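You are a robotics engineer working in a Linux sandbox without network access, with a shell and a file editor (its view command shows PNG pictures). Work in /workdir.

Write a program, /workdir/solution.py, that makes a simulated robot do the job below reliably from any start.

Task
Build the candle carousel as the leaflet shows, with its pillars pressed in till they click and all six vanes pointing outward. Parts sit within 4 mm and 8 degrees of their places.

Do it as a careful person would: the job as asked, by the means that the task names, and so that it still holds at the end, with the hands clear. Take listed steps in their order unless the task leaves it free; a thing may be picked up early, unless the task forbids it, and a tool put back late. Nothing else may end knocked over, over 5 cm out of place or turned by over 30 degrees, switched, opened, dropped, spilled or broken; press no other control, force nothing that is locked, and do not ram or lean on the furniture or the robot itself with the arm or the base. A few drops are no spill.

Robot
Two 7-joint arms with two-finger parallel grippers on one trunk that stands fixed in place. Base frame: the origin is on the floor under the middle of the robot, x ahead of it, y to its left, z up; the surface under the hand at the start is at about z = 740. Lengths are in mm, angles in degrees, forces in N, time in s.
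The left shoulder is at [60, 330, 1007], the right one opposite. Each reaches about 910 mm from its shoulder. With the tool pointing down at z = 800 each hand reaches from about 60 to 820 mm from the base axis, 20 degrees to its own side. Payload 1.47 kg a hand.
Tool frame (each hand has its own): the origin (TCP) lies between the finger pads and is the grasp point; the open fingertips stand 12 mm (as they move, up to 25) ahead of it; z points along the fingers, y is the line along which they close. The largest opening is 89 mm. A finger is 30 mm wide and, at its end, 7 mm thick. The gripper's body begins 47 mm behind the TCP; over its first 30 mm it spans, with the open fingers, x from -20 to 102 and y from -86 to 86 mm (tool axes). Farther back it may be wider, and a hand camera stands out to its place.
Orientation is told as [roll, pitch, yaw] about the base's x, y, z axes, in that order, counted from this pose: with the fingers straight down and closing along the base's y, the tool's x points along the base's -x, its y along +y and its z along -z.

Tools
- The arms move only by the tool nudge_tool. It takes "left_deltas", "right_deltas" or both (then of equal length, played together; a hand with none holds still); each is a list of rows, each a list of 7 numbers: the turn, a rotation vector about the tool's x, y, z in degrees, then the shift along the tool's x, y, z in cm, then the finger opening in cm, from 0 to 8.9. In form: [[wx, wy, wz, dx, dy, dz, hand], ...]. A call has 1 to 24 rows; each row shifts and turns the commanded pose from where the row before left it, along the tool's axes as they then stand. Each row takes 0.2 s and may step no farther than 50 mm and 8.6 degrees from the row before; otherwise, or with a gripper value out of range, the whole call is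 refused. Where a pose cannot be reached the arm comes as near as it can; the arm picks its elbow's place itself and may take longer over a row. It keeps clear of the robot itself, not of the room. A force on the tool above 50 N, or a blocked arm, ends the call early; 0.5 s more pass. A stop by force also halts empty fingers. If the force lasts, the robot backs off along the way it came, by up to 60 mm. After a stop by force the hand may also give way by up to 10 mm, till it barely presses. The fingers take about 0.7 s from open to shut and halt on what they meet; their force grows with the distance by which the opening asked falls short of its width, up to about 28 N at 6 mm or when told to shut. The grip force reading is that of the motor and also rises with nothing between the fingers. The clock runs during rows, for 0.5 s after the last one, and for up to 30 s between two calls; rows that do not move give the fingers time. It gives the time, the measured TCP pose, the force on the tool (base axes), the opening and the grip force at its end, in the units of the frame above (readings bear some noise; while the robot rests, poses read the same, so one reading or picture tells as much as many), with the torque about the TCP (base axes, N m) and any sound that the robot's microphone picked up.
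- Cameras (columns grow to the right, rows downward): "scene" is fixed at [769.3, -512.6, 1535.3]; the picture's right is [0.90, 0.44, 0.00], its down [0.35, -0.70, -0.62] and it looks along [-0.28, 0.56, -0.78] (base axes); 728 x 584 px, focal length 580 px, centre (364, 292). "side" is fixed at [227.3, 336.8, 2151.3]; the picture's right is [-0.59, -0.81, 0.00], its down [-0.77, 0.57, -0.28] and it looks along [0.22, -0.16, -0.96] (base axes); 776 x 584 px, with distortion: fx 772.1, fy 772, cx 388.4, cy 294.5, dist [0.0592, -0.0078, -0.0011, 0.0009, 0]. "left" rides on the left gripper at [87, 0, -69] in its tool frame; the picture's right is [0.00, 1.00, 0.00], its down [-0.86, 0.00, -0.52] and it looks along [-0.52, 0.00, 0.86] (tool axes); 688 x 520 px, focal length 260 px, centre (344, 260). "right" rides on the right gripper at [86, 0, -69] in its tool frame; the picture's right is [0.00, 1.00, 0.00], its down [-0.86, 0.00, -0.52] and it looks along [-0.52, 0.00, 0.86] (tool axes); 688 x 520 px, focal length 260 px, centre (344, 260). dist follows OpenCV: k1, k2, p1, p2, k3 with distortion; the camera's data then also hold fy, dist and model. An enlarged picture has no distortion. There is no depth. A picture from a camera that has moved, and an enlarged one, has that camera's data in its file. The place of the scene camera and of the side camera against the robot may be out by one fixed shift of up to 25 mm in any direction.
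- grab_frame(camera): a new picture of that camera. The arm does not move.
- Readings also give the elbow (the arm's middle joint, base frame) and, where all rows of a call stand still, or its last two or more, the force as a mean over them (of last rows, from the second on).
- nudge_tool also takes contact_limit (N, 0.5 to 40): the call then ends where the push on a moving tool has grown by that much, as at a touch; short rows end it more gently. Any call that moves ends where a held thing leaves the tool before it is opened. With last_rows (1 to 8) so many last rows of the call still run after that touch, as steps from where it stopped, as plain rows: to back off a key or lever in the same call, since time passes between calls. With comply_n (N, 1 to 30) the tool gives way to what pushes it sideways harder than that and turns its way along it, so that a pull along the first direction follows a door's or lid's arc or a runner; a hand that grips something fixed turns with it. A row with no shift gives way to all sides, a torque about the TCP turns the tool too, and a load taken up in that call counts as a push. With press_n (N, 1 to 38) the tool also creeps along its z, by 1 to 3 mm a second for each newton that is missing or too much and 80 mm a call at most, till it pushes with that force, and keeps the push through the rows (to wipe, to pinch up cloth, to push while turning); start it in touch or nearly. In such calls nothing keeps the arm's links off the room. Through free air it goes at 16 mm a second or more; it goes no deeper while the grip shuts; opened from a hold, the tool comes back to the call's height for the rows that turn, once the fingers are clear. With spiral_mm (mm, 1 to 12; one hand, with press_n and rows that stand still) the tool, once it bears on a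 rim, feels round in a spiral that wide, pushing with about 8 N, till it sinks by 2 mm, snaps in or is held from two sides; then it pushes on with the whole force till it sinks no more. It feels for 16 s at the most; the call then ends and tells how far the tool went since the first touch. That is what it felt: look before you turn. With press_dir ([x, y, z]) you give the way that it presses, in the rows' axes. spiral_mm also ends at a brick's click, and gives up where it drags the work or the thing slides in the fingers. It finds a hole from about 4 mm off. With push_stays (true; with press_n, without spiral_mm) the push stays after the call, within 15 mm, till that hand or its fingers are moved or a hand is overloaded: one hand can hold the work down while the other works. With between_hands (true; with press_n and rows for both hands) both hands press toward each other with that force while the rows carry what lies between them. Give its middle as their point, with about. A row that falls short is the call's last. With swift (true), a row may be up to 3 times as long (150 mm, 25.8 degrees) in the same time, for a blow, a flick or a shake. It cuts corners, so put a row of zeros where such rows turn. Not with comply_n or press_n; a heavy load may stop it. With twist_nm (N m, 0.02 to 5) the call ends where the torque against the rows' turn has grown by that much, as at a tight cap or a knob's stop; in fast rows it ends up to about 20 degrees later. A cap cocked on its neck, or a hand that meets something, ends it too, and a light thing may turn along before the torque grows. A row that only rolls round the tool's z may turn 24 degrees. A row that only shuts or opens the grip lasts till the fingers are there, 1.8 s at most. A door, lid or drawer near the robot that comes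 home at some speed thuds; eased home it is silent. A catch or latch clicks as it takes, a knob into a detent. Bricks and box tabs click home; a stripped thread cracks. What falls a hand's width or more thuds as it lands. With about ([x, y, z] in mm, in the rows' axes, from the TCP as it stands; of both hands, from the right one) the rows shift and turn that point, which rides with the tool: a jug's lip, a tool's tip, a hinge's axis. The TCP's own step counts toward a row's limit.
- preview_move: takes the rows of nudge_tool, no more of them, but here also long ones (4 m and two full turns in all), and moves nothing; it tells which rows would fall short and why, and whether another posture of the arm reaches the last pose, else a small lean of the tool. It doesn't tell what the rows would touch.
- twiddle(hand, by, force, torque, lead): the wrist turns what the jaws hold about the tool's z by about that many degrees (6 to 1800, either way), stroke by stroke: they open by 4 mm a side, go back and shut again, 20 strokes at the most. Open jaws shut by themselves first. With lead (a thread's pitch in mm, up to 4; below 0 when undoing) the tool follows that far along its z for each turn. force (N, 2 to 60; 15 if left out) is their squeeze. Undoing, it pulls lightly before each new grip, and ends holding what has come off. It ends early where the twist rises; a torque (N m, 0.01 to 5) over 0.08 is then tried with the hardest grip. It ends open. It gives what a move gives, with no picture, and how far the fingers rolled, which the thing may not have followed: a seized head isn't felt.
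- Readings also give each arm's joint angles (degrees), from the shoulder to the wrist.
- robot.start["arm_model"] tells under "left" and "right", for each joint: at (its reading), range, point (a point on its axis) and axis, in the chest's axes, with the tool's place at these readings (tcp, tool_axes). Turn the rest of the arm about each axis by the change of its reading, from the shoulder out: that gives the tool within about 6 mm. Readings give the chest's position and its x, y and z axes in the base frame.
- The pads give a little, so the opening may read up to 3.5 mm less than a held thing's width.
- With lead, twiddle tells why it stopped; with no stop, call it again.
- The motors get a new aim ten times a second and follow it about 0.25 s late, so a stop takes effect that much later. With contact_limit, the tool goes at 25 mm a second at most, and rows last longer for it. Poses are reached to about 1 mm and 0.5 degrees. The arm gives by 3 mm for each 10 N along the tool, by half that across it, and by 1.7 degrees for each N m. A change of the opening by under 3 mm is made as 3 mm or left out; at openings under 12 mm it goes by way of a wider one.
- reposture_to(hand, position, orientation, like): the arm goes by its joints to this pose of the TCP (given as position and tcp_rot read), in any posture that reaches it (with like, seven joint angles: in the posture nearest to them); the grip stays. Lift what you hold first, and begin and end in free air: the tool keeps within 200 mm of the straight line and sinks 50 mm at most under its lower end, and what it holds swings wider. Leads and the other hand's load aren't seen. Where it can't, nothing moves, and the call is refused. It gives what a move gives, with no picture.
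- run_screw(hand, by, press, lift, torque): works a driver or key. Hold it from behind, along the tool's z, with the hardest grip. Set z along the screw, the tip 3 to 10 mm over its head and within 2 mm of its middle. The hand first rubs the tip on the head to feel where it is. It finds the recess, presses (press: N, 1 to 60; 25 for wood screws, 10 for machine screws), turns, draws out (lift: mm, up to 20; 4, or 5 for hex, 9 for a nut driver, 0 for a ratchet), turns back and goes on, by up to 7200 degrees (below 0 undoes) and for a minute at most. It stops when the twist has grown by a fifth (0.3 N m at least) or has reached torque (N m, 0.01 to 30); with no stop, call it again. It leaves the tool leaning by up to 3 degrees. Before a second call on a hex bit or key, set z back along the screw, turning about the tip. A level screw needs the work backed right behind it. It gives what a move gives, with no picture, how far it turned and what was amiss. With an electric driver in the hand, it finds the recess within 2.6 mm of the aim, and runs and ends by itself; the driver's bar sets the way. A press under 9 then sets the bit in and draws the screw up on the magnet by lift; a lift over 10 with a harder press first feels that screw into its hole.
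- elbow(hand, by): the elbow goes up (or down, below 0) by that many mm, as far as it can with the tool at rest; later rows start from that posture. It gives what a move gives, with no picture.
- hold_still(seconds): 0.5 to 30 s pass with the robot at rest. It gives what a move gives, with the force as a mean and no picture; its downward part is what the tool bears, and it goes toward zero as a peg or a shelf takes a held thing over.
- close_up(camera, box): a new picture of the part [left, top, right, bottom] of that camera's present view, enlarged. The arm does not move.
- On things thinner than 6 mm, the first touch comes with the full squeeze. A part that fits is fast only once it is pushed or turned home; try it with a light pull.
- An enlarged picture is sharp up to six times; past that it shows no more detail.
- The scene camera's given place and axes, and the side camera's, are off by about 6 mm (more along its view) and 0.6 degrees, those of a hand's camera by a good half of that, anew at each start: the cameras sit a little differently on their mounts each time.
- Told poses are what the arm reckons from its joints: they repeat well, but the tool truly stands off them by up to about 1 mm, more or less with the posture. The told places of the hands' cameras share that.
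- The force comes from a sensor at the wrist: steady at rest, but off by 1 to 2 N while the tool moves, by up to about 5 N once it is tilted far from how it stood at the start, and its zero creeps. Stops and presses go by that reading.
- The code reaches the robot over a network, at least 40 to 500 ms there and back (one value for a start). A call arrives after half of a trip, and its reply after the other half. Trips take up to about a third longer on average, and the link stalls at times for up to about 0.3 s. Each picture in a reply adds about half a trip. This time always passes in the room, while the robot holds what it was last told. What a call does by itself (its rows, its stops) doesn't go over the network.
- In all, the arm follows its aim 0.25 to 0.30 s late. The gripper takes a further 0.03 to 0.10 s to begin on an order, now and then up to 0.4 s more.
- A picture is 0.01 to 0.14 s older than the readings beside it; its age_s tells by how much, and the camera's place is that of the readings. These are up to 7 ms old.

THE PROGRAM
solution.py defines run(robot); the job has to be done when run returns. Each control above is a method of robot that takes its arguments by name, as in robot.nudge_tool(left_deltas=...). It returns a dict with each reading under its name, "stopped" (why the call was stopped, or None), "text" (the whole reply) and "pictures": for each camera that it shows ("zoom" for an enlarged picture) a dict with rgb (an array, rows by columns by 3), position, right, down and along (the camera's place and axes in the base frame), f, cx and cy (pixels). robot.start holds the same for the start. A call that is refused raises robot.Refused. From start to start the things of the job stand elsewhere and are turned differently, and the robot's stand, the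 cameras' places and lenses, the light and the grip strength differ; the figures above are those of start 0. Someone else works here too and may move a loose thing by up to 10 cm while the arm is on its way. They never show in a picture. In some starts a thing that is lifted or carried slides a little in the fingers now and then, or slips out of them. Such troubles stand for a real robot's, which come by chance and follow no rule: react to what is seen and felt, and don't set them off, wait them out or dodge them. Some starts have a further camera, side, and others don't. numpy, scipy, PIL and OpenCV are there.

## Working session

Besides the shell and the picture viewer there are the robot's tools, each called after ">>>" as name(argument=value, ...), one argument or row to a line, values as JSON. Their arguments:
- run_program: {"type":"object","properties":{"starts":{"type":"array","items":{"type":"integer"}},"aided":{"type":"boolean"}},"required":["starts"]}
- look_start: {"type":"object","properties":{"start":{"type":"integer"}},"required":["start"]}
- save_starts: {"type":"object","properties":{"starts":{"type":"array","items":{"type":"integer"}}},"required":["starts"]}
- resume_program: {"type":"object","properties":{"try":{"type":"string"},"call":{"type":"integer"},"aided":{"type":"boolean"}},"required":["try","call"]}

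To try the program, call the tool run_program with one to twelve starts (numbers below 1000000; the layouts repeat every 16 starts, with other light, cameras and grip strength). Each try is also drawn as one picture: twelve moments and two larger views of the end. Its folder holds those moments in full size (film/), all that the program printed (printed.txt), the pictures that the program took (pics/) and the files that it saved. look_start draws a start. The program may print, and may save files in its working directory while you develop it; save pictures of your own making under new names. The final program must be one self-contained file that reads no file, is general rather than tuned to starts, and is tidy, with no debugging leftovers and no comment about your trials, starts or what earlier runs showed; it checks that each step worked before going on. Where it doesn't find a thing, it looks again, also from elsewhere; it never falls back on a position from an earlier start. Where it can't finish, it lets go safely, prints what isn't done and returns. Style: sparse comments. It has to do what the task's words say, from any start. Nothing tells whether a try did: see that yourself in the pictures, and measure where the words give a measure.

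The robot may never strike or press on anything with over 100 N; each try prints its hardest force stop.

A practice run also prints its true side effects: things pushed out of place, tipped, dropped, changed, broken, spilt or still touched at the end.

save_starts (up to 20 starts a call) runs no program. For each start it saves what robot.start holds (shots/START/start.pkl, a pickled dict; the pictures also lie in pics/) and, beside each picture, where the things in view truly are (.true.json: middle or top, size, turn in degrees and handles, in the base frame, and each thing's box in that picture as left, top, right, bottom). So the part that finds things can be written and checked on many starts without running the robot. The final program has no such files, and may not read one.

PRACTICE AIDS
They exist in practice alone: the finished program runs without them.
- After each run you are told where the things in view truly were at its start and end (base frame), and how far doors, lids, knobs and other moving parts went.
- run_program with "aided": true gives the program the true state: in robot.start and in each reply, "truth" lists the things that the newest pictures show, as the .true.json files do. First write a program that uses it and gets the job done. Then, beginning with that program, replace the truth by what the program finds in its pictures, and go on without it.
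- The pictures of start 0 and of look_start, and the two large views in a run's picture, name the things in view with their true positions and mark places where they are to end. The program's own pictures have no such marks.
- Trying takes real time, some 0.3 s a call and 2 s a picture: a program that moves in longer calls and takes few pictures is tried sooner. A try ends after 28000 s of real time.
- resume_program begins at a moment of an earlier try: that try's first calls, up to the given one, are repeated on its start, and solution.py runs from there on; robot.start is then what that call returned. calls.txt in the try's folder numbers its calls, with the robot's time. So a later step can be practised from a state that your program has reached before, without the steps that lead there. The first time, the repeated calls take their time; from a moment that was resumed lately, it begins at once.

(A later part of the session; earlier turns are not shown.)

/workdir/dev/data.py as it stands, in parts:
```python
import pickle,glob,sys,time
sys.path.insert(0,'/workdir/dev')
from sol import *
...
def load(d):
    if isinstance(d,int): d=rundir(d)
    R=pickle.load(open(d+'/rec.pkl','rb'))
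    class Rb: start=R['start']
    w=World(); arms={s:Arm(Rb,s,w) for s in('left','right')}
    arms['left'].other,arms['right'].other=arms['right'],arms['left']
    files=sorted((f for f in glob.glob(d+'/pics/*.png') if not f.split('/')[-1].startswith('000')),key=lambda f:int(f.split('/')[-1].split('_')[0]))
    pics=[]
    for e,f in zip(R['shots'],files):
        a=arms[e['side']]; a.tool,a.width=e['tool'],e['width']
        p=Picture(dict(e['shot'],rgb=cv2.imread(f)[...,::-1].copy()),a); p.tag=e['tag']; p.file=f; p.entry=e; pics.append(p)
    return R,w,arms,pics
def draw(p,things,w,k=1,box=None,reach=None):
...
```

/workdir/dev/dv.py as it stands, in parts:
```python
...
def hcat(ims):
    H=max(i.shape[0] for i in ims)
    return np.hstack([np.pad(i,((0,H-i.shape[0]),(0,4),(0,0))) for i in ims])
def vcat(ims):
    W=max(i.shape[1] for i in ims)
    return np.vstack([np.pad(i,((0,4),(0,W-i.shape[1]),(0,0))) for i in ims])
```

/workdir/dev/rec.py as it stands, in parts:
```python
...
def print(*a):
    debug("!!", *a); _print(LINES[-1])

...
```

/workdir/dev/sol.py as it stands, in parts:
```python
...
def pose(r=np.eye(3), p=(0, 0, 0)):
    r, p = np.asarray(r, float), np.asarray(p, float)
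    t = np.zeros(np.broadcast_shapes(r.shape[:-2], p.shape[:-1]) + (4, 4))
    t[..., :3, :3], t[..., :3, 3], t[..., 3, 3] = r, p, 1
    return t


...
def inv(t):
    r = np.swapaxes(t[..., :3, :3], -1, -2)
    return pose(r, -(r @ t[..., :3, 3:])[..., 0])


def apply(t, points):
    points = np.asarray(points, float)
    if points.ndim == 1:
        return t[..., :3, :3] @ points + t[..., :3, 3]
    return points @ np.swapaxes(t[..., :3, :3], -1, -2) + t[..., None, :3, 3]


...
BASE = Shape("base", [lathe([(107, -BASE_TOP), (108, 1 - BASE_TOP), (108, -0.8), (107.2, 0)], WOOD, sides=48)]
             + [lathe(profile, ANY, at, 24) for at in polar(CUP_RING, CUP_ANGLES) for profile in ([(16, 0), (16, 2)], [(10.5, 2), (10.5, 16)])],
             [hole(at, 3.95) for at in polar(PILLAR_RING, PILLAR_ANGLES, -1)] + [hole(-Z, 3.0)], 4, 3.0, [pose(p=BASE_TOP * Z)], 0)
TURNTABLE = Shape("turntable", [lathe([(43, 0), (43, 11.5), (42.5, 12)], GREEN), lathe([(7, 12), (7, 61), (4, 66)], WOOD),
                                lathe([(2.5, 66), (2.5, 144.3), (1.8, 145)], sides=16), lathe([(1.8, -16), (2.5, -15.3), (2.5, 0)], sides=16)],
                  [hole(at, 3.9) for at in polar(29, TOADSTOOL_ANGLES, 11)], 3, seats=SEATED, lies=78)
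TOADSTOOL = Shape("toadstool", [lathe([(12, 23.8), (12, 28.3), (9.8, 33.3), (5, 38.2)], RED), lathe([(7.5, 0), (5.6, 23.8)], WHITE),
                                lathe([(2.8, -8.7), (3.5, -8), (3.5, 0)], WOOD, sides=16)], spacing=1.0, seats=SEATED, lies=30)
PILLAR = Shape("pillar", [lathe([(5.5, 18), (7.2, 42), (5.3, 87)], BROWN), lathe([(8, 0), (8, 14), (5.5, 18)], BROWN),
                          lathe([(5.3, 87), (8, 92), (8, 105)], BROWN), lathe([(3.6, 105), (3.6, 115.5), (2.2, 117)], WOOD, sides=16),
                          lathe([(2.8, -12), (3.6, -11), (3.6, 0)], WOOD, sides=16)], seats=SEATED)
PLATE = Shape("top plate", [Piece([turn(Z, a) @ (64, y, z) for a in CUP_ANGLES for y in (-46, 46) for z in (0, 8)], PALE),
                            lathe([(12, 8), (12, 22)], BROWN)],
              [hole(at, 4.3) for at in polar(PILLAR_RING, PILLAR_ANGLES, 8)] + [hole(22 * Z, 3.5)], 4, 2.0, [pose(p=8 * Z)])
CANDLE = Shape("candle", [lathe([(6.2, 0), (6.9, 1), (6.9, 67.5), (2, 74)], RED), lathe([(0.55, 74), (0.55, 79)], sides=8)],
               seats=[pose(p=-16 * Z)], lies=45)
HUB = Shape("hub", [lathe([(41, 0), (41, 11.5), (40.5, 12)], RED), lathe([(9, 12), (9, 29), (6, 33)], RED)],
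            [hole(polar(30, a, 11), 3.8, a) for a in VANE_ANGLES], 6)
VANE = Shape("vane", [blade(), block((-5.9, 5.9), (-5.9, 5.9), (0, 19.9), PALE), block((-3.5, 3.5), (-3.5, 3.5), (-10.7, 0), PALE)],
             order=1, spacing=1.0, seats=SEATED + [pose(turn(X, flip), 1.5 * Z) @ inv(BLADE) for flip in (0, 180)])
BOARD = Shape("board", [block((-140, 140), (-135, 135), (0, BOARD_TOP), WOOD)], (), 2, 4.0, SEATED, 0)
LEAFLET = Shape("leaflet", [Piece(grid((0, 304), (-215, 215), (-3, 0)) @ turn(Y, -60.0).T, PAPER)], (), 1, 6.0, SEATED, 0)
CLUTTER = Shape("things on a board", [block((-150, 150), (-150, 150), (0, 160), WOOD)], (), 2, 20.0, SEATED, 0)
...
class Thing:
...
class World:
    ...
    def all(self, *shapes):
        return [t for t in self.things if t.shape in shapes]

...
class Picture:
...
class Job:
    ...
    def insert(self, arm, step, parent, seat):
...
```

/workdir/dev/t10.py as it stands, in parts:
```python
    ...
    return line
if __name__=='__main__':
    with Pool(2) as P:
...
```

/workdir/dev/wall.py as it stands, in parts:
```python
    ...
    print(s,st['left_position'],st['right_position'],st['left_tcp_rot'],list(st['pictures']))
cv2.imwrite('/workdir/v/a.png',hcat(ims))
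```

>>> run_program(
  starts=[10,2,1],
)

```text
start 10: the program ran to its end; ended at 620 s after 337 calls; force stops 0; side effects: none; picture: runs/013_start10/film.png
truly, at the start (base frame, mm): carousel base middle [524.0, 11.0, 758.0], turned -99.0 degrees; green turntable middle [577.0, 236.0, 823.0], turned -97.0 degrees; red toadstool middle [405.0, 440.0, 772.0], turned -97.0 degrees; red toadstool middle [363.0, 424.0, 763.0], turned -106.0 degrees; red toadstool middle [317.0, 267.0, 763.0], turned -52.0 degrees; carousel top plate middle [574.0, 382.0, 777.0], turned -97.0 degrees; red fan hub middle [445.0, 219.0, 774.0], turned -94.0 degrees; fan vane middle [336.0, -151.0, 755.0], turned -53.0 degrees; fan vane middle [449.0, -415.0, 755.0], turned 110.0 degrees; fan vane middle [431.0, -204.0, 763.0], turned -92.0 degrees; fan vane middle [428.0, -319.0, 763.0], turned -92.0 degrees; fan vane middle [336.0, -290.0, 755.0], turned 13.0 degrees; fan vane middle [498.0, -321.0, 763.0], turned -92.0 degrees; thin red candle middle [465.0, 433.0, 779.0], turned -97.0 degrees; thin red candle middle [458.0, 376.0, 779.0], turned -97.0 degrees; thin red candle middle [381.0, 274.0, 779.0], turned -97.0 degrees
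truly, at the end (base frame, mm): carousel base middle [524.0, 11.0, 758.0], turned -99.0 degrees; green turntable middle [524.0, 11.0, 827.0], turned -22.0 degrees; red toadstool middle [534.0, 37.0, 787.0], turned 27.0 degrees; red toadstool middle [496.0, 7.0, 787.0], turned 21.0 degrees; red toadstool middle [541.0, -11.0, 787.0], turned -29.0 degrees; carousel top plate middle [574.0, 382.0, 777.0], turned -97.0 degrees; red fan hub middle [445.0, 219.0, 774.0], turned -94.0 degrees; fan vane middle [336.0, -151.0, 755.0], turned -53.0 degrees; fan vane middle [449.0, -415.0, 755.0], turned 110.0 degrees; fan vane middle [431.0, -204.0, 763.0], turned -92.0 degrees; fan vane middle [428.0, -319.0, 763.0], turned -92.0 degrees; fan vane middle [336.0, -290.0, 755.0], turned 13.0 degrees; fan vane middle [498.0, -321.0, 763.0], turned -92.0 degrees; thin red candle middle [465.0, 433.0, 779.0], turned -97.0 degrees; thin red candle middle [458.0, 376.0, 779.0], turned -97.0 degrees; thin red candle middle [381.0, 274.0, 779.0], turned -97.0 degrees
 598.7 c325 p48 !! the fingers met something on their way to the top plate
 611.0 c331 p49 !! the fingers met something on their way to the top plate
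 619.9 c337 p50 !! the fingers met something on their way to the top plate
Traceback (most recent call last):
  File "solution.py", line 1869, in run
    try: main(Log(robot))
         ~~~~^^^^^^^^^^^^
  File "solution.py", line 1877, in main
    Job(robot).build()
    ~~~~~~~~~~~~~~~~^^
  File "solution.py", line 1817, in build
    if not self.advance(step):
           ~~~~~~~~~~~~^^^^^^
  File "solution.py", line 1799, in advance
    self.pick(part, route.first)
    ~~~~~~~~~^^^^^^^^^^^^^^^^^^^
  File "solution.py", line 1617, in pick
    arm.travel(backed(part.pose @ grasp.tool, HOVER))
    ~~~~~~~~~~^^^^^^^^^^^^^^^^^^^^^^^^^^^^^^^^^^^^^^^
  File "solution.py", line 643, in travel
    way = None if twisted else self.route(goal)
                               ~~~~~~~~~~^^^^^^
  File "solution.py", line 593, in route
    options, refused = self.ways(self.tool, goal, self.joints), []
                       ~~~~~~~~~^^^^^^^^^^^^^^^^^^^^^^^^^^^^^^
  File "solution.py", line 578, in ways
    q, stray = self.kin.track(np.array(even), joints)
                              ~~~~~~~~^^^^^^
ValueError: setting an array element with a sequence. The requested array has an inhomogeneous shape after 1 dimensions. The detected shape was (78,) + inhomogeneous part.

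cpu 60 calls 337 pics 51

start 2: the program ran to its end; ended at 580 s after 374 calls; force stops 0; side effects: none; picture: runs/013_start2/film.png
truly, at the start (base frame, mm): carousel base middle [465.0, 62.0, 758.0], turned -93.0 degrees; green turntable middle [512.0, 287.0, 823.0], turned -92.0 degrees; red toadstool middle [390.0, 520.0, 763.0], turned 79.0 degrees; red toadstool middle [322.0, 418.0, 772.0], turned -92.0 degrees; red toadstool middle [274.0, 272.0, 763.0], turned 6.0 degrees; carousel top plate middle [498.0, 431.0, 777.0], turned -92.0 degrees; red fan hub middle [404.0, 239.0, 774.0], turned 179.0 degrees; fan vane middle [314.0, -178.0, 755.0], turned -23.0 degrees; fan vane middle [328.0, -302.0, 755.0], turned -15.0 degrees; fan vane middle [398.0, -156.0, 763.0], turned -84.0 degrees; fan vane middle [409.0, -270.0, 763.0], turned -84.0 degrees; fan vane middle [468.0, -149.0, 763.0], turned -84.0 degrees; fan vane middle [436.0, -378.0, 752.0], turned 160.0 degrees; thin red candle middle [384.0, 474.0, 779.0], turned -92.0 degrees; thin red candle middle [382.0, 416.0, 779.0], turned -92.0 degrees; thin red candle middle [314.0, 309.0, 779.0], turned -92.0 degrees
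truly, at the end (base frame, mm): carousel base middle [465.0, 62.0, 758.0], turned -93.0 degrees; green turntable middle [465.0, 62.0, 827.0], turned -158.0 degrees; red toadstool middle [476.0, 36.0, 787.0], turned -115.0 degrees; red toadstool middle [482.0, 84.0, 787.0], turned -3.0 degrees; red toadstool middle [437.0, 66.0, 787.0], turned 14.0 degrees; carousel top plate middle [498.0, 431.0, 777.0], turned -92.0 degrees; red fan hub middle [404.0, 239.0, 774.0], turned 179.0 degrees; fan vane middle [314.0, -178.0, 755.0], turned -23.0 degrees; fan vane middle [328.0, -302.0, 755.0], turned -15.0 degrees; fan vane middle [398.0, -156.0, 763.0], turned -84.0 degrees; fan vane middle [409.0, -271.0, 763.0], turned -84.0 degrees; fan vane middle [468.0, -149.0, 763.0], turned -84.0 degrees; fan vane middle [436.0, -378.0, 752.0], turned 160.0 degrees; thin red candle middle [384.0, 474.0, 779.0], turned -92.0 degrees; thin red candle middle [382.0, 416.0, 779.0], turned -92.0 degrees; thin red candle middle [313.0, 309.0, 779.0], turned -92.0 degrees
 404.9 c263 p32 !! the toadstool did not go in
Traceback (most recent call last):
  File "solution.py", line 1869, in run
    try: main(Log(robot))
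         ~~~~^^^^^^^^^^^^
  File "solution.py", line 1877, in main
    Job(robot).build()
    ~~~~~~~~~~~~~~~~^^
  File "solution.py", line 1817, in build
    if not self.advance(step):
           ~~~~~~~~~~~~^^^^^^
  File "solution.py", line 1803, in advance
    if not self.press(pillar, 37.0):
           ~~~~~~~~~~^^^^^^^^^^^^^^
  File "solution.py", line 1773, in press
    arm.travel(shifted(tool, 25 * Z))
    ~~~~~~~~~~^^^^^^^^^^^^^^^^^^^^^^^
  File "solution.py", line 643, in travel
    way = None if twisted else self.route(goal)
                               ~~~~~~~~~~^^^^^^
  File "solution.py", line 593, in route
    options, refused = self.ways(self.tool, goal, self.joints), []
                       ~~~~~~~~~^^^^^^^^^^^^^^^^^^^^^^^^^^^^^^
  File "solution.py", line 578, in ways
    q, stray = self.kin.track(np.array(even), joints)
                              ~~~~~~~~^^^^^^
ValueError: setting an array element with a sequence. The requested array has an inhomogeneous shape after 1 dimensions. The detected shape was (78,) + inhomogeneous part.

cpu 56 calls 374 pics 49

start 1: the program ran to its end; ended at 630 s after 337 calls; force stops 0; side effects: none; picture: runs/013_start1/film.png
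truly, at the start (base frame, mm): carousel base middle [512.0, 113.0, 758.0], turned -90.0 degrees; green turntable middle [561.0, 307.0, 823.0], turned -100.0 degrees; red toadstool middle [352.0, 555.0, 750.0], turned 78.0 degrees; red toadstool middle [307.0, 487.0, 763.0], turned -14.0 degrees; red toadstool middle [316.0, 420.0, 763.0], turned 135.0 degrees; carousel top plate middle [566.0, 452.0, 777.0], turned -100.0 degrees; red fan hub middle [447.0, 337.0, 774.0], turned -100.0 degrees; fan vane middle [330.0, -90.0, 755.0], turned -68.0 degrees; fan vane middle [366.0, -257.0, 755.0], turned -45.0 degrees; fan vane middle [443.0, -116.0, 763.0], turned -81.0 degrees; fan vane middle [461.0, -229.0, 763.0], turned -81.0 degrees; fan vane middle [540.0, -326.0, 751.0], turned 12.0 degrees; fan vane middle [531.0, -218.0, 763.0], turned -81.0 degrees; thin red candle middle [460.0, 510.0, 779.0], turned -100.0 degrees; thin red candle middle [449.0, 452.0, 779.0], turned -100.0 degrees; thin red candle middle [367.0, 355.0, 779.0], turned -100.0 degrees
truly, at the end (base frame, mm): carousel base middle [512.0, 113.0, 758.0], turned -90.0 degrees; green turntable middle [512.0, 113.0, 827.0], turned 38.0 degrees; red toadstool middle [540.0, 117.0, 787.0], turned 116.0 degrees; red toadstool middle [502.0, 87.0, 787.0], turned -13.0 degrees; red toadstool middle [495.0, 135.0, 787.0], turned -178.0 degrees; carousel top plate middle [566.0, 452.0, 777.0], turned -100.0 degrees; red fan hub middle [447.0, 337.0, 774.0], turned -100.0 degrees; fan vane middle [330.0, -90.0, 755.0], turned -68.0 degrees; fan vane middle [366.0, -257.0, 755.0], turned -45.0 degrees; fan vane middle [443.0, -116.0, 763.0], turned -81.0 degrees; fan vane middle [462.0, -229.0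, 763.0], turned -81.0 degrees; fan vane middle [540.0, -326.0, 751.0], turned 12.0 degrees; fan vane middle [531.0, -218.0, 763.0], turned -81.0 degrees; thin red candle middle [460.0, 510.0, 779.0], turned -100.0 degrees; thin red candle middle [450.0, 452.0, 779.0], turned -100.0 degrees; thin red candle middle [367.0, 355.0, 779.0], turned -100.0 degrees
 629.6 c337 p50 !! the fingers met something on their way to the top plate
Traceback (most recent call last):
  File "solution.py", line 1869, in run
    try: main(Log(robot))
         ~~~~^^^^^^^^^^^^
  File "solution.py", line 1877, in main
    Job(robot).build()
    ~~~~~~~~~~~~~~~~^^
  File "solution.py", line 1817, in build
    if not self.advance(step):
           ~~~~~~~~~~~~^^^^^^
  File "solution.py", line 1799, in advance
    self.pick(part, route.first)
    ~~~~~~~~~^^^^^^^^^^^^^^^^^^^
  File "solution.py", line 1617, in pick
    arm.travel(backed(part.pose @ grasp.tool, HOVER))
    ~~~~~~~~~~^^^^^^^^^^^^^^^^^^^^^^^^^^^^^^^^^^^^^^^
  File "solution.py", line 643, in travel
    way = None if twisted else self.route(goal)
                               ~~~~~~~~~~^^^^^^
  File "solution.py", line 593, in route
    options, refused = self.ways(self.tool, goal, self.joints), []
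                       ~~~~~~~~~^^^^^^^^^^^^^^^^^^^^^^^^^^^^^^
  File "solution.py", line 578, in ways
    q, stray = self.kin.track(np.array(even), joints)
                              ~~~~~~~~^^^^^^
ValueError: setting an array element with a sequence. The requested array has an inhomogeneous shape after 1 dimensions. The detected shape was (78,) + inhomogeneous part.

cpu 54 calls 337 pics 51
```

```bash
cd /workdir && cat runs/013_start10/debug.txt
```

```text
 115.5 c82 p17 PLAN turntable left 0.86 5.00 [577. 236. 859.   0.   0. 113.] False
 146.4 c89 p18 pick turntable 0.76 [ 1.4  0.2 -0.1] [-0.  -0.3 -0.4]
 151.0 c90 p18 close False 0.56
 152.5 c91 p18 width 6.10 [-0.2  0.7 -0.3]
 154.8 c92 p18 seating left 0.48
 160.2 c96 p19 carousel 0.87 [0.6 0.5 0.1] [-0.  -0.   0.1]
 160.2 c96 p19 held 0.72 [-0.1 -0.1  1.3] [ 0.2 -0.2 -0.1]
 168.8 c99 p19 down 0 False -2.84 [-0.4  1.   1.1] [ 0.7 -0.7]
 173.5 c103 p20 carousel 0.73 [ 0.1  0.  -0.2] [-0.1  0.  -0. ]
 173.5 c103 p20 turntable 0.69 [ 0.3 -0.3 -0.7] [ 0.1  0.1 -0.3]
 173.5 c103 p20 check 0.77 [-0.1  0.3 -1.8] [-0.3 -0.2 -0.1]
 173.5 c103 p20 PLAN toadstool left 3.24 24.00 [363. 426. 795. -13.   7.  62.] False
 189.5 c107 p21 pick toadstool 0.80 [ 1.  -0.7  0.3] [ 0.7 -0.9  0.1]
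 194.0 c108 p21 close False 0.86
 195.5 c109 p21 width 24.50 [0.2 0.4 0.3]
 197.7 c110 p21 seating left 0.82
 205.7 c114 p22 carousel 0.70 [ 0.6  0.2 -0.2] [-0.1  0.  -0.2]
 205.7 c114 p22 turntable 0.69 [ 0.3 -0.1 -0.7] [0.5 0.2 0.8]
 205.7 c114 p22 held 0.66 [ 1.1 -0.4 -0.1] [-2.1  0.1  0.3]
 212.7 c117 p22 down 0 True 5.11 [ 0.1  1.5 -0.6] [ 0.1 -0.4]
 214.0 c119 p23 carousel 0.72 [-0.3  0.1 -0.6] [-0.1  0.   0.1]
 214.0 c119 p23 turntable 0.72 [ 0.   0.4 -0.6] [-0.1 -0.1 -0.8]
 214.0 c119 p23 held 0.59 [ 1.6 -0.6  0.4] [-0.2  0.6 -2. ]
 220.3 c123 p23 down 1 True 10.35 [0.2 1.5 0. ] [-1.2 -0.7]
 226.0 c127 p23 down 2 True 9.10 [ 0.6  1.4 -0.1] [-1.8 -2.2]
 231.2 c131 p23 down 3 True 11.14 [-0.1  1.2 -0.2] [0.4 1.4]
 236.6 c135 p23 down 4 True 11.10 [-0.6  1.1 -0.1] [ 1.  -1.4]
 241.8 c139 p23 down 5 True 11.00 [-0.7  0.9 -0.1] [-1.6  1.3]
 249.3 c143 p23 down 6 True 2.74 [-0.9  0.9 -0.3] [-1.8 -3.1]
 251.6 c144 p23 on 2.63 [-0.6  0.8  0.1]
 256.2 c148 p24 carousel 0.65 [-0.1 -0.2 -0.4] [ 0.  0. -0.]
 256.2 c148 p24 turntable 0.67 [ 0.1 -0.  -0.8] [ 0.4 -0.5 -0.6]
 256.2 c148 p24 check 0.87 [-0.1 -0.1 -0.5] [-0.3  0.4 -0. ]
 256.2 c148 p24 PLAN toadstool right 3.03 24.00 [316. 260. 790.  15.  -1. -89.] False
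 274.7 c155 p25 pick toadstool 0.80 [ 1.  -0.9  0.3] [-0.5  0.3 -0.1]
 280.2 c156 p25 close False 1.60
 281.4 c157 p25 width 24.80 [0.1 0.2 0.1]
 283.7 c158 p25 seating right 1.55
 293.1 c163 p26 carousel 0.69 [-1.2 -0.8 -0.4] [-0.1  0.2  0.1]
 293.1 c163 p26 turntable 0.70 [-0.   0.1 -0.5] [ 0.3  0.2 -1.7]
 293.1 c163 p26 held 0.87 [ 0.4  0.9 -0.6] [-0.8  0.3 -0.1]
 301.2 c166 p26 down 0 True -0.30 [0.3 0.3 0.8] [-0.1  0.9]
 306.1 c170 p27 carousel 0.74 [ 0.2  0.2 -0.4] [-0.   0.1  0. ]
 306.1 c170 p27 turntable 0.61 [-0.6 -0.1 -0.8] [ 0.  -0.2 -1.1]
 306.1 c170 p27 check 0.86 [0.3 0.8 1.2] [-1.  -2.1 -0.1]
 306.1 c170 p27 PLAN toadstool left 2.90 24.00 [407. 437. 800.  12.   8. -57.] False
 324.4 c179 p28 pick toadstool 0.88 [-0.3  0.7  0.4] [-0.5 -0.8  0. ]
 328.9 c180 p28 close False 0.52
 330.4 c181 p28 width 24.80 [ 0.5  0.3 -0.7]
 332.6 c182 p28 seating left 1.40
 343.3 c187 p29 carousel 0.69 [ 0.5 -0.4 -0.1] [ 0.1  0.  -0. ]
 343.3 c187 p29 turntable 0.57 [-0.2  0.2 -0.7] [ 0.5 -0.5 -2.9]
 343.3 c187 p29 held 0.59 [ 0.  -0.4 -0.2] [-0.2 -0.1 -0.1]
 351.5 c190 p29 down 0 True -1.13 [ 0.3  0.5 -0.2] [-0.1  0.2]
 356.1 c194 p30 carousel 0.75 [ 0.3  0.3 -0.4] [ 0.1 -0.   0. ]
 356.1 c194 p30 turntable 0.54 [-0.2 -0.2 -1.1] [ 0.   0.1 -0.4]
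 356.1 c194 p30 check 0.66 [-3.9  0.9  4.4] [-3.8  3.7  3.1]
 356.1 c194 p30 PLAN pillar left 1.67 16.00 [ 570. -180.  862.  -10.  -10.  135.] False
 366.0 c199 p31 pick pillar 0.81 [1.5 0.  0.2] [-0.2  0.   0.3]
 370.5 c200 p31 close False 0.86
 371.8 c201 p31 width 15.50 [-0.3  1.3 -0.4]
 374.0 c202 p31 seating left 0.66
 379.9 c206 p32 carousel 0.80 [-0.  -0.1 -0.3] [ 0.1 -0.   0.1]
 379.9 c206 p32 turntable 0.49 [ 0.1  0.  -0.7] [-0.  -0.1 -1.1]
 379.9 c206 p32 held 0.77 [ 0.1 -0.4  0.1] [-0.2  0.2  0.1]
 388.0 c209 p32 down 0 True -0.05 [ 0.7  0.4 -0.1] [ 0.5 -0.3]
 392.9 c213 p33 carousel 0.85 [-0.1  0.4 -0.6] [ 0.2 -0.  -0.1]
 392.9 c213 p33 turntable 0.52 [ 0.1  0.  -0.5] [-0.1 -0.2  0.2]
 392.9 c213 p33 check 0.90 [-0.2 -0.   0.2] [0.  0.3 0.2]
 392.9 c213 p33 PLAN pillar right 1.38 16.00 [ 569. -239.  862.    2.   -7. -164.] False
 406.9 c221 p34 pick pillar 0.89 [0.4 0.  0.1] [ 0.  -0.1  0.8]
 411.4 c222 p34 close False 0.95
 412.6 c223 p34 width 15.50 [-0.4  0.   0.4]
 414.9 c224 p34 seating right 0.52
 421.9 c228 p35 carousel 0.86 [-1.1 -0.9 -0.6] [ 0.1 -0.   0. ]
 421.9 c228 p35 turntable 0.53 [-0.  -0.1 -0.6] [-0.3  0.  -0.3]
 421.9 c228 p35 held 0.86 [-0.1  0.7 -0.1] [ 0.4 -0.1  0.1]
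 428.1 c231 p35 down 0 True 9.75 [-0.7 -0.4  0.2] [-0.5 -0.2]
 429.4 c233 p36 carousel 0.85 [-0.  -0.1 -0.4] [ 0.  -0.  -0.1]
 429.4 c233 p36 turntable 0.51 [-0.  -0.1 -0.7] [-0.2 -0.1  0.4]
 429.4 c233 p36 held 0.90 [1.5 0.2 0.2] [ 0.1 -0.6 -0. ]
 436.0 c237 p36 down 1 True 10.89 [-0.4 -0.3  0.1] [-0.1 -0.2]
 443.9 c241 p36 down 2 True 2.39 [-0.7 -0.5  0.7] [1.5 0.7]
 446.4 c242 p36 on 2.39 [-0.9 -0.7  0.8]
 451.1 c246 p37 carousel 0.86 [-0.   0.3 -0.4] [ 0.1 -0.   0. ]
 451.1 c246 p37 turntable 0.52 [-0.   0.  -0.5] [-0.   0.2 -0.3]
 451.1 c246 p37 check 0.93 [0.1 0.1 1.2] [-0.1  0.2 -0.1]
 451.1 c246 p37 PLAN pillar right 1.30 16.00 [ 567. -297.  862.    0.    0.  127.] False
 460.2 c251 p38 pick pillar 0.90 [ 0.1 -0.5  0.2] [-0.2 -0.4  0.8]
 464.7 c252 p38 close False 0.58
 466.0 c253 p38 width 15.50 [-0.6 -0.4  0.1]
 468.3 c254 p38 seating right 0.48
 473.6 c258 p39 carousel 0.86 [ 0.1  0.1 -0.3] [-0.   0.1 -0.1]
 473.6 c258 p39 turntable 0.56 [ 0. -0. -1.] [-0.1  0.   0.7]
 473.6 c258 p39 held 0.79 [-0.1  0.3  0. ] [ 0.1 -0.3 -0. ]
 482.2 c261 p39 down 0 True 0.45 [-0.4  0.1  0.4] [-0.2  0.2]
 487.0 c265 p40 carousel 0.88 [-0.  -0.1 -0.4] [0.  0.2 0. ]
 487.0 c265 p40 turntable 0.54 [ 0.2 -0.  -0.8] [-0.  -0.3 -0. ]
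 487.0 c265 p40 check 0.93 [-0.   0.1  0.2] [0.2 0.1 0.1]
 487.0 c265 p40 PLAN pillar right 1.30 16.00 [ 565. -355.  862.    0.    0.  113.] False
 493.9 c269 p41 pick pillar 0.93 [ 0.4 -0.3  0.2] [-0.2 -0.5  0.9]
 498.4 c270 p41 close False 0.54
 499.7 c271 p41 width 15.50 [-0.6  0.2  0. ]
 501.9 c272 p41 seating right 0.48
 508.5 c277 p42 carousel 0.82 [0.  0.1 0.4] [ 0.1  0.  -0.1]
 508.5 c277 p42 turntable 0.66 [-0.2 -0.4 -1.2] [-0.5  0.3  2.9]
 508.5 c277 p42 held 0.82 [-0.1  0.4 -0.2] [ 0.2 -0.3  0. ]
 516.7 c280 p42 down 0 True 0.13 [-0.2 -0.4  0.6] [-0.  -0.2]
 521.5 c284 p43 carousel 0.86 [-0.1  0.1 -0.1] [ 0.1  0.1 -0. ]
 521.5 c284 p43 turntable 0.63 [ 0.1 -0.5 -0.8] [-0.8 -0.4  0.4]
 521.5 c284 p43 check 0.91 [ 0.1 -0.2  0.3] [ 0.2  0.  -0.3]
 527.7 c289 p44 carousel 0.84 [ 0.2 -0.5 -0. ] [0.2 0.  0.1]
 527.7 c289 p44 turntable 0.64 [ 0.3  0.1 -0.9] [ 0.2 -0.4 -0.4]
 532.5 c290 p44 touch True -0.17
 535.0 c291 p44 heard snap
 535.0 c291 p44 press 22.20 snap None -1.47 [-4.1 -2.9 22.8]
 541.6 c297 p45 carousel 0.82 [ 0.1  0.3 -0.2] [0.1 0.2 0. ]
 541.6 c297 p45 turntable 0.57 [-0.4 -0.  -1. ] [-0.2  0.3 -0.7]
 546.5 c298 p45 touch True 0.52
 549.0 c299 p45 heard snap
 549.0 c299 p45 press 22.20 snap None -1.18 [-5.  -3.1 22.8]
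 554.8 c304 p46 carousel 0.84 [ 0.2  0.1 -0.2] [ 0.2  0.1 -0.1]
 554.8 c304 p46 turntable 0.61 [ 0.4 -0.3 -0.9] [-0.2 -0.4 -0.1]
 559.3 c305 p46 touch True 0.05
 561.7 c306 p46 heard snap
 561.7 c306 p46 press 22.20 snap None -1.55 [-4.6 -1.9 21.7]
 568.3 c312 p47 carousel 0.88 [-0.4 -0.  -0.4] [0.1 0.2 0. ]
 568.3 c312 p47 turntable 0.66 [-0.1 -0.2 -0.8] [-0.8  0.2  0.9]
 573.3 c313 p47 touch True 0.68
 575.8 c314 p47 heard snap
 575.8 c314 p47 press 22.20 snap None -0.92 [-6.8 -3.2 22.7]
 577.6 c315 p47 PLAN top plate left 0.83 24.00 [ 574.  382.  794.    0.    0. -111.] False
 593.1 c323 p48 pick top plate 0.83 [ 0.6  0.8 -1.2] [-0.3 -0.3 -0.6]
 597.0 c324 p48 close True 5.91
 598.7 c325 p48 !! the fingers met something on their way to the top plate
 598.7 c325 p48 PLAN top plate left 0.83 24.00 [575. 383. 793.  -0.  -0.  98.] False
 605.3 c329 p49 pick top plate 0.90 [ 0.3 -1.3 -0.5] [ 0.4  0.2 -0. ]
 609.4 c330 p49 close True 6.88
 611.0 c331 p49 !! the fingers met something on their way to the top plate
 611.0 c331 p49 PLAN top plate left 0.83 24.00 [575. 381. 792.   0.   0. 113.] False
 614.2 c335 p50 pick top plate 0.90 [0.1 0.3 0.1] [-0.   0.2  0. ]
 618.3 c336 p50 close True 6.45
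 619.9 c337 p50 !! the fingers met something on their way to the top plate
 619.9 c337 p50 PLAN top plate left 0.83 24.00 [575. 382. 793.   0.   0. 113.] False
```

View /workdir/runs/013_start10/film.png

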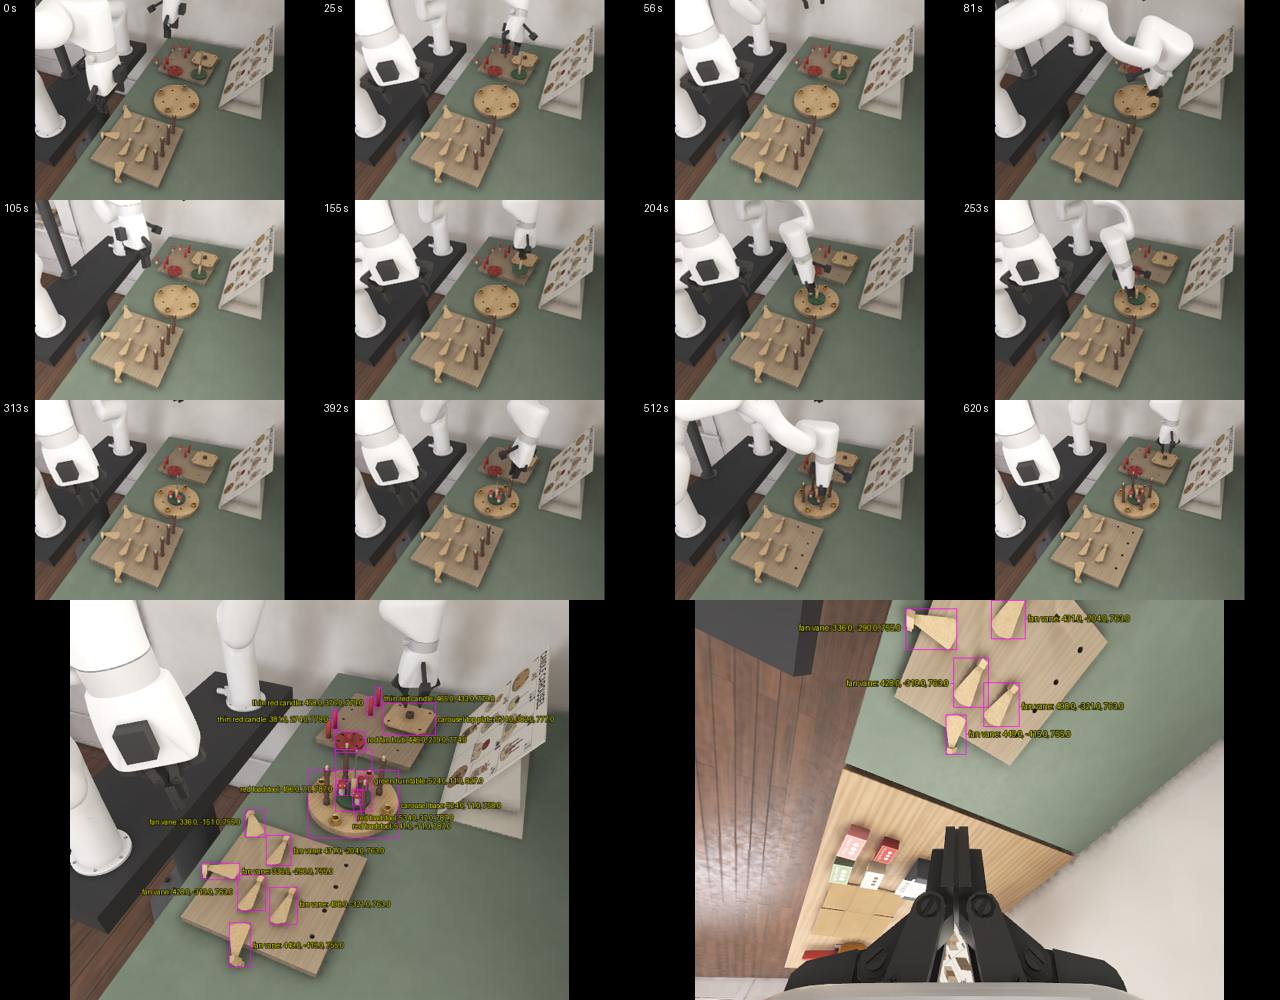

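```bash
cd /workdir && grep -v -E "carousel|turntable 0" runs/013_start2/debug.txt | cut -c1-110 | head -90; echo; grep -E "down|PLAN|check|press" runs/013_start1/debug.txt | cut -c1-110; python - <<'E'
import pickle
R=pickle.load(open('/workdir/runs/013_start10/rec.pkl','rb'))
print(R['lens'])
print([ (k, type(v)) for k,v in R['shots'][22].items()])
E
ls runs/013_start10/pics | head -8
```

```text
 123.8 c91 p17 PLAN turntable left 0.86 5.00 [ 512.  286.  858.    0.    0. -122.] False
 168.3 c102 p18 close False 0.57
 169.3 c103 p18 width 6.00 [ 0.2  0.3 -0.1]
 171.3 c104 p18 seating left 0.48
 175.3 c108 p19 held 0.78 [0.3 0.1 1.3] [ 0.2 -0.3 -0.1]
 183.4 c111 p19 down 0 True -2.86 [ 0.   0.2 -0.1] [0.5 0.9]
 187.4 c115 p20 check 0.74 [-0.2 -0.2 -1.1] [ 0.3 -0.2  0. ]
 187.4 c115 p20 PLAN toadstool left 3.78 24.00 [325. 415. 800.   8.  12. -35.] False
 204.4 c121 p21 pick toadstool 0.81 [-0.2  1.2  0.1] [ 0.4 -0.8  0.1]
 208.4 c122 p21 close False 0.45
 209.4 c123 p21 width 24.30 [ 0.2  0.3 -0.1]
 211.4 c124 p21 seating left 1.31
 223.3 c130 p22 held 0.71 [ 0.6 -0.1 -0.3] [0.3 1.2 0.1]
 228.3 c133 p22 down 0 True 5.73 [ 0.  -0.2  0.1] [-0.4 -0.3]
 229.4 c135 p23 held 0.60 [ 1.4 -0.1  0.4] [ 0.  -0.2  0. ]
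 234.0 c139 p23 down 1 True 10.22 [0.1 0.1 0.1] [-0.1 -0.6]
 238.7 c143 p23 down 2 True 8.52 [-0.5  0.2  0.3] [-2.3  0.4]
 242.9 c147 p23 down 3 True 10.08 [0.2 0.2 0.1] [ 1.8 -0.4]
 247.3 c151 p23 down 4 True 10.18 [0.1 0.4 0.1] [ 0.2 -1.8]
 251.7 c155 p23 down 5 True 10.27 [0.1 0.4 0.3] [0.5 2. ]
 258.2 c159 p23 down 6 True 1.61 [0.1 0.3 0.3] [-3.6 -0.1]
 262.3 c163 p24 check 0.86 [-0.4 -0.1 -0. ] [-0.4  0.2 -0.2]
 262.3 c163 p24 PLAN toadstool left 3.22 24.00 [388. 528. 793.  -6.  -2.  96.] False
 271.3 c167 p25 pick toadstool 0.80 [ 0.3 -0.8  0. ] [ 0.2  0.3 -0.2]
 275.3 c168 p25 close False 0.22
 276.3 c169 p25 width 24.90 [ 0.   0.2 -0.1]
 278.5 c170 p25 seating left 0.99
 288.3 c175 p26 held 0.79 [-0.3 -0.  -0.5] [-0.1  0.2 -0. ]
 293.5 c178 p26 down 0 True 5.84 [ 0.3  0.1 -0.2] [-0.4  0.6]
 294.6 c180 p27 held 0.71 [1.7 0.  0.2] [-0.3 -0.4 -0.1]
 299.6 c184 p27 down 1 True 9.10 [0.4 0.9 0. ] [0.1 0.1]
 304.6 c188 p27 down 2 True 7.45 [ 0.3  0.3 -0.8] [ 1.2 -1.8]
 309.0 c192 p27 down 3 True 9.72 [ 0.2  0.  -0.1] [-0.5  1.8]
 313.5 c196 p27 down 4 True 9.72 [ 0.1  0.  -0.4] [1.3 1.3]
 318.2 c200 p27 down 5 True 9.86 [ 0.1 -0.1  0. ] [-2.3 -0.9]
 325.1 c204 p27 down 6 True 1.09 [ 0.1 -0.2 -0.3] [ 1.5 -2.2]
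 329.1 c208 p28 check 0.78 [ 0.2 -0.2  0.3] [ 1.8  0.1 -0. ]
 329.1 c208 p28 PLAN toadstool right 2.98 24.00 [270. 274. 791.  -7. -15. 154.] False
 349.2 c217 p29 pick toadstool 0.84 [-0.5  0.2  0.3] [0.7 1.5 0.1]
 353.2 c218 p29 close False 0.48
 354.2 c219 p29 width 24.30 [0.  0.  0.1]
 356.3 c220 p29 seating right 1.25
 362.0 c225 p30 held 0.53 [ 1.9  0.1 -2.4] [-1.4 -1.   4.2]
 364.5 c228 p31 held 0.88 [ 0.  -0.   0.2] [-0.2  0.6 -0.1]
 369.0 c231 p31 down 0 True 9.01 [1.9 0.9 0.6] [ 0.4 -0.3]
 370.1 c233 p32 held 0.74 [-0.4 -0.3 -0.1] [-0.4 -0.  -0.1]
 375.9 c237 p32 down 1 True 9.40 [0.2 0.6 0.7] [-0.1  0. ]
 380.3 c241 p32 down 2 True 9.51 [-0.2  0.   0.2] [ 2.  -0.1]
 385.0 c245 p32 down 3 True 9.62 [-0.3  0.4  0.7] [-2.2  0. ]
 389.4 c249 p32 down 4 True 9.62 [0.1 0.5 0.6] [0.1 1.6]
 393.9 c253 p32 down 5 True 9.58 [-0.4  0.5  0.7] [-0.4 -1.8]
 398.6 c257 p32 down 6 True 9.56 [0.1 0.6 0.5] [3.4 0.5]
 403.1 c261 p32 down 7 True 9.37 [-0.1  0.3  0.1] [-3.1 -0.2]
 404.9 c263 p32 !! the toadstool did not go in
 404.9 c263 p32 seating right 1.60
 408.6 c268 p33 held 0.73 [-0.4 -0.3  0.6] [-0.4  0.8 -0.2]
 411.4 c271 p34 held 0.91 [-0.4 -0.  -0. ] [-0.1  0.1 -0. ]
 416.0 c274 p34 down 0 True 6.84 [0.4 0.  0.8] [ 0.3 -0.1]
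 417.1 c276 p35 held 0.87 [0.8 0.3 0.2] [-0.2 -0.2 -0. ]
 422.2 c280 p35 down 1 True 9.89 [0.  0.3 0.9] [0.7 0.3]
 428.7 c284 p35 down 2 True 1.76 [-0.1  0.9  0.7] [ 2.2 -0.6]
 432.6 c288 p36 check 0.91 [ 0.3 -0.   2.2] [0.7 2.6 0.1]
 432.6 c288 p36 PLAN pillar left 1.91 16.00 [ 545. -228.  863.  -12.   -9.  126.] False
 445.6 c295 p37 pick pillar 0.88 [-0.9 -0.9 -0.1] [0.2 0.3 0. ]
 449.6 c296 p37 close False 0.61
 450.6 c297 p37 width 15.60 [ 0.2  0.1 -0.4]
 452.7 c298 p37 seating left 0.67
 452.7 c298 p37 unwind left [ 41.  50.  14.  61. -11.  55.  -0.] [ 545. -229.  894.  -12.   -9.  126.] [ 512. 
 462.9 c305 p38 held 0.73 [ 0.   0.4 -0. ] [-0.2 -0.  -0.2]
 470.1 c308 p38 down 0 True 1.06 [ 0.4 -0.4  0.2] [ 0.7 -0.1]
 474.4 c312 p39 check 0.85 [-0.1  0.2  0.9] [ 0.3  0.2 -0.1]
 474.4 c312 p39 PLAN pillar right 1.41 16.00 [ 553. -288.  863.    5.    5.  -45.] False
 485.4 c319 p40 pick pillar 0.89 [-1.  -0.3  0.1] [-0.3 -0.3  0.4]
 489.4 c320 p40 close False 0.20
 490.4 c321 p40 width 15.60 [-0.4  0.5  0.1]
 492.4 c322 p40 seating right 0.52
 499.1 c326 p41 held 0.73 [-0.1 -0.6  0.3] [-0.2 -0.1 -0. ]
 506.3 c329 p41 down 0 True 0.66 [-0.5  0.6  0.7] [ 0.  -0.5]
 510.4 c333 p42 check 0.89 [-0.1 -0.1  1.9] [-0.4 -0.4  0.1]
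 510.4 c333 p42 PLAN pillar left 1.39 16.00 [ 540. -171.  863.   -6.   -4.  120.] False
 522.8 c341 p43 pick pillar 0.90 [-0.9 -0.9  0. ] [ 0.4  0.3 -0.3]
 527.6 c342 p43 close False 1.90
 528.6 c343 p43 width 15.60 [ 0.3  0.1 -0.1]
 530.6 c344 p43 seating left 0.52
 536.6 c348 p44 held 0.74 [0.1 0.1 0.3] [0.7 0.1 0.2]
 543.6 c351 p44 down 0 True 0.41 [ 0.5 -0.4  0. ] [ 0.2 -0.3]
 547.8 c355 p45 check 0.87 [ 0.  -0.1  1. ] [0.3 0.2 0. ]
 547.8 c355 p45 PLAN pillar left 1.30 16.00 [ 534. -114.  863.   -0.   -0. -111.] False
 557.2 c360 p46 pick pillar 0.90 [-0.6 -0.3 -0. ] [-0.5  0.3 -0.3]
 561.2 c361 p46 close False 1.47

 141.2 c94 p17 PLAN turntable left 0.86 5.00 [561. 307. 859.   0.   0. -55.] False
 210.8 c115 p19 down 0 True -2.03 [0.1 0.  0.4] [ 0.2 -0.6]
 215.4 c119 p20 check 0.76 [ 0.2 -0.2 -0.5] [0.1 0.1 0.1]
 215.4 c119 p20 PLAN toadstool left 17.59 15.00 [ 311.  489.  793.   -8.   13. -145.] True
 306.5 c158 p24 down 0 True -1.52 [ 0.   0.7 -0.1] [ 0.3 -0.3]
 310.9 c162 p25 check 0.80 [-0.2  0.6  0.7] [0.9 0.8 0.1]
 310.9 c162 p25 PLAN toadstool left 9.72 24.00 [341. 555. 776.  -2. -19.  -4.] False
 357.9 c182 p27 down 0 True 4.91 [ 0.7 -0.8 -0.5] [0.1 0.3]
 366.6 c188 p28 down 1 True 1.84 [ 0.4 -1.1  0. ] [-0.5 -0.1]
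 371.1 c192 p29 check 0.90 [0.4 0.5 1. ] [ 2.   0.4 -0.1]
 371.1 c192 p29 PLAN toadstool left 4.00 24.00 [319. 427. 791. -13.   6.  68.] False
 399.7 c207 p31 down 0 True -0.63 [-0.3 -0.4  0.3] [-0.6 -0.2]
 404.3 c211 p32 check 0.91 [-0.1 -0.4  2.5] [ 3.  -1.  -0.1]
 404.3 c211 p32 PLAN pillar left 1.86 16.00 [ 595. -177.  863.  -12.   -9.  125.] False
 439.9 c230 p34 down 0 True 0.92 [-0.1 -0.4  0.2] [-0.2 -0.3]
 444.2 c234 p35 check 0.92 [-0.   0.2  0.8] [ 0.2  0.1 -0.1]
 444.2 c234 p35 PLAN pillar left 1.39 16.00 [ 586. -121.  863.   -7.   -3.  111.] False
 475.9 c249 p37 down 0 True 0.14 [0.2 0.  0.4] [0.  0.4]
 480.3 c253 p38 check 0.87 [ 0.2 -0.1  1. ] [0.2 0.1 0.1]
 480.3 c253 p38 PLAN pillar left 1.30 16.00 [577. -65. 863.   0.  -0.  86.] False
 508.3 c268 p40 down 0 True 9.83 [ 0.3 -0.1  0. ] [ 0.3 -0.1]
 517.4 c274 p41 down 1 True 3.08 [0.  0.  0.3] [-0.2 -0.3]
 524.4 c279 p42 check 0.90 [-0.  -0.1  1.1] [ 0.2 -0.2  0.3]
 524.4 c279 p42 PLAN pillar right 1.30 16.00 [ 605. -236.  863.    0.   -0. -138.] False
 555.9 c295 p44 down 0 True -0.25 [-0.1  0.4  0. ] [ 0.  -0.4]
 560.5 c299 p45 check 0.86 [ 0.2 -0.1 -1.1] [ 0.2 -0.3  0.1]
 572.6 c306 p46 press 22.20 snap None 0.22 [-6.1 -5.8 22.1]
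 584.1 c313 p47 press 22.20 snap None 0.53 [-4.4 -6.7 22.9]
 595.7 c320 p48 press 22.20 snap None 0.69 [-3.6 -3.4 23.5]
 607.3 c327 p49 press 22.20 snap None 0.80 [-3.7 -2.7 21.6]
 609.1 c328 p49 PLAN top plate left 0.83 24.00 [566. 452. 794.   0.  -0. -70.] False
 629.6 c337 p50 PLAN top plate left 0.83 24.00 [566. 452. 794.  -0.   0. -70.] False
{'left': array([[ 9.99991023e-01, -1.21470402e-03,  4.05946789e-03,
         1.51204153e+00],
       [ 1.17487969e-03,  9.99951306e-01,  9.79826034e-03,
        -4.32430732e+00],
       [-4.07117221e-03, -9.79340299e-03,  9.99943756e-01,
         5.25142039e+00],
       [ 0.00000000e+00,  0.00000000e+00,  0.00000000e+00,
         1.00000000e+00]]), 'right': array([[ 9.99996652e-01,  6.45479742e-04, -2.50568800e-03,
         2.03118380e+00],
       [-6.37162734e-04,  9.99994290e-01,  3.31863146e-03,
        -2.39348868e-02],
       [ 2.50781580e-03, -3.31702382e-03,  9.99991354e-01,
         5.48858895e+00],
       [ 0.00000000e+00,  0.00000000e+00,  0.00000000e+00,
         1.00000000e+00]])}
[('shot', <class 'dict'>), ('side', <class 'str'>), ('tool', <class 'numpy.ndarray'>), ('width', <class 'float'>), ('tag', <class 'str'>), ('other', <class 'tuple'>), ('before', <class 'list'>), ('lens', <class 'numpy.ndarray'>), ('tint', <class 'numpy.ndarray'>), ('after', <class 'list'>)]
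000_left.json
000_left.png
000_right.json
000_right.png
000_scene.json
000_scene.png
000_side.json
000_side.png
```

```bash
cd /workdir && cat > dev/rv.py <<'E'
"""Replay helper for job runs: R=Run(13,10); p=R.pic(22); w=R.world(22,'after')"""
import pickle,glob,sys,time,os
sys.path.insert(0,'/workdir/dev')
from sol import *
import sol
from dv import hcat,vcat
from data import draw, rect
np.set_printoptions(suppress=True,precision=2,linewidth=170)
SH={s.name:s for s in (BASE,TURNTABLE,TOADSTOOL,PILLAR,PLATE,CANDLE,HUB,VANE,BOARD,LEAFLET,CLUTTER)}
class Run:
    def __init__(s,n,start):
        s.d='/workdir/runs/%03d_start%d'%(n,start); s.R=pickle.load(open(s.d+'/rec.pkl','rb'))
        class Rb: start=s.R['start']
        s.job=Job(Rb); s.w=s.job.world; s.w.low,s.w.high=s.R['bounds']; s.arms={a.side:a for a in s.job.arms}
        s.files=sorted((f for f in glob.glob(s.d+'/pics/*.png') if not f.split('/')[-1].startswith('000')),key=lambda f:int(f.split('/')[-1].split('_')[0]))
        for k,a in s.arms.items(): a.lens=s.R['lens'][k]
        s.log=s.R['log']
    def pic(s,i):
        e=s.R['shots'][i]; a=s.arms[e['side']]; a.tool,a.width=e['tool'],e['width']; a.other.tool,a.other.width=e['other']
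        a.tint=next(x['tint'] for x in s.R['shots'][::-1] if x['side']==a.side)
        p=Picture(dict(e['shot'],rgb=cv2.imread(s.files[i])[...,::-1].copy()),a); p.entry=e; return p
    def world(s,i,when='after'):
        st=s.R['end'] if i is None else s.R['shots'][i].get(when) or s.R['shots'][i]['before']
        th=[Thing(SH[n],p) for n,p,*_ in st]
        for a in s.arms.values(): a.held=None
        for t,(n,p,par,seat,hand) in zip(th,st):
            t.parent=None if par is None else th[par]; t.seat=seat; t.hand=hand and s.arms[hand]
            if hand and i is not None:
                a=t.hand; a.held=t; e=s.R['shots'][i]; a.hold=inv(e['tool'] if e['side']==hand else e['other'][0])@p
        s.w.things=th; s.job.eyes.base=s.w.all(BASE)[0]; s.job.eyes.height=s.job.eyes.base.pose[2,3]; return s.w
    def show(s,i,k=1,when='after',box=None,plain=False):
        p=s.pic(i); w=s.world(i,when)
        im=draw(p,[] if plain else [t for t in w.things if t.shape is not LEAFLET],w,k,box(w) if callable(box) else box)
        cv2.putText(im,str(i),(4,16),0,.5,(0,255,255),1); return im
def held(w,m=25): 
    t=next(t for t in w.things if t.hand); v=apply(t.pose,t.shape.sparse); return np.r_[v,v-m*Z]
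if __name__=='__main__':
    r=Run(int(sys.argv[1]),int(sys.argv[2])); ims=[r.show(int(a.rstrip('pb')),1,'before' if 'b' in a else 'after',plain='p' in a) for a in sys.argv[3:]]
    cv2.imwrite('/workdir/v/a.png',vcat([hcat(ims[i:i+2]) for i in range(0,len(ims),2)]))
E
grep -n "def hcat" -A6 dev/dv.py; python dev/rv.py 13 10 22b 23 26 30
```

```text
39:def hcat(ims):
40-    H=max(i.shape[0] for i in ims)
41-    return np.hstack([np.pad(i,((0,H-i.shape[0]),(0,4),(0,0))) for i in ims])
42-def vcat(ims):
43-    W=max(i.shape[1] for i in ims)
44-    return np.vstack([np.pad(i,((0,4),(0,W-i.shape[1]),(0,0))) for i in ims])
```

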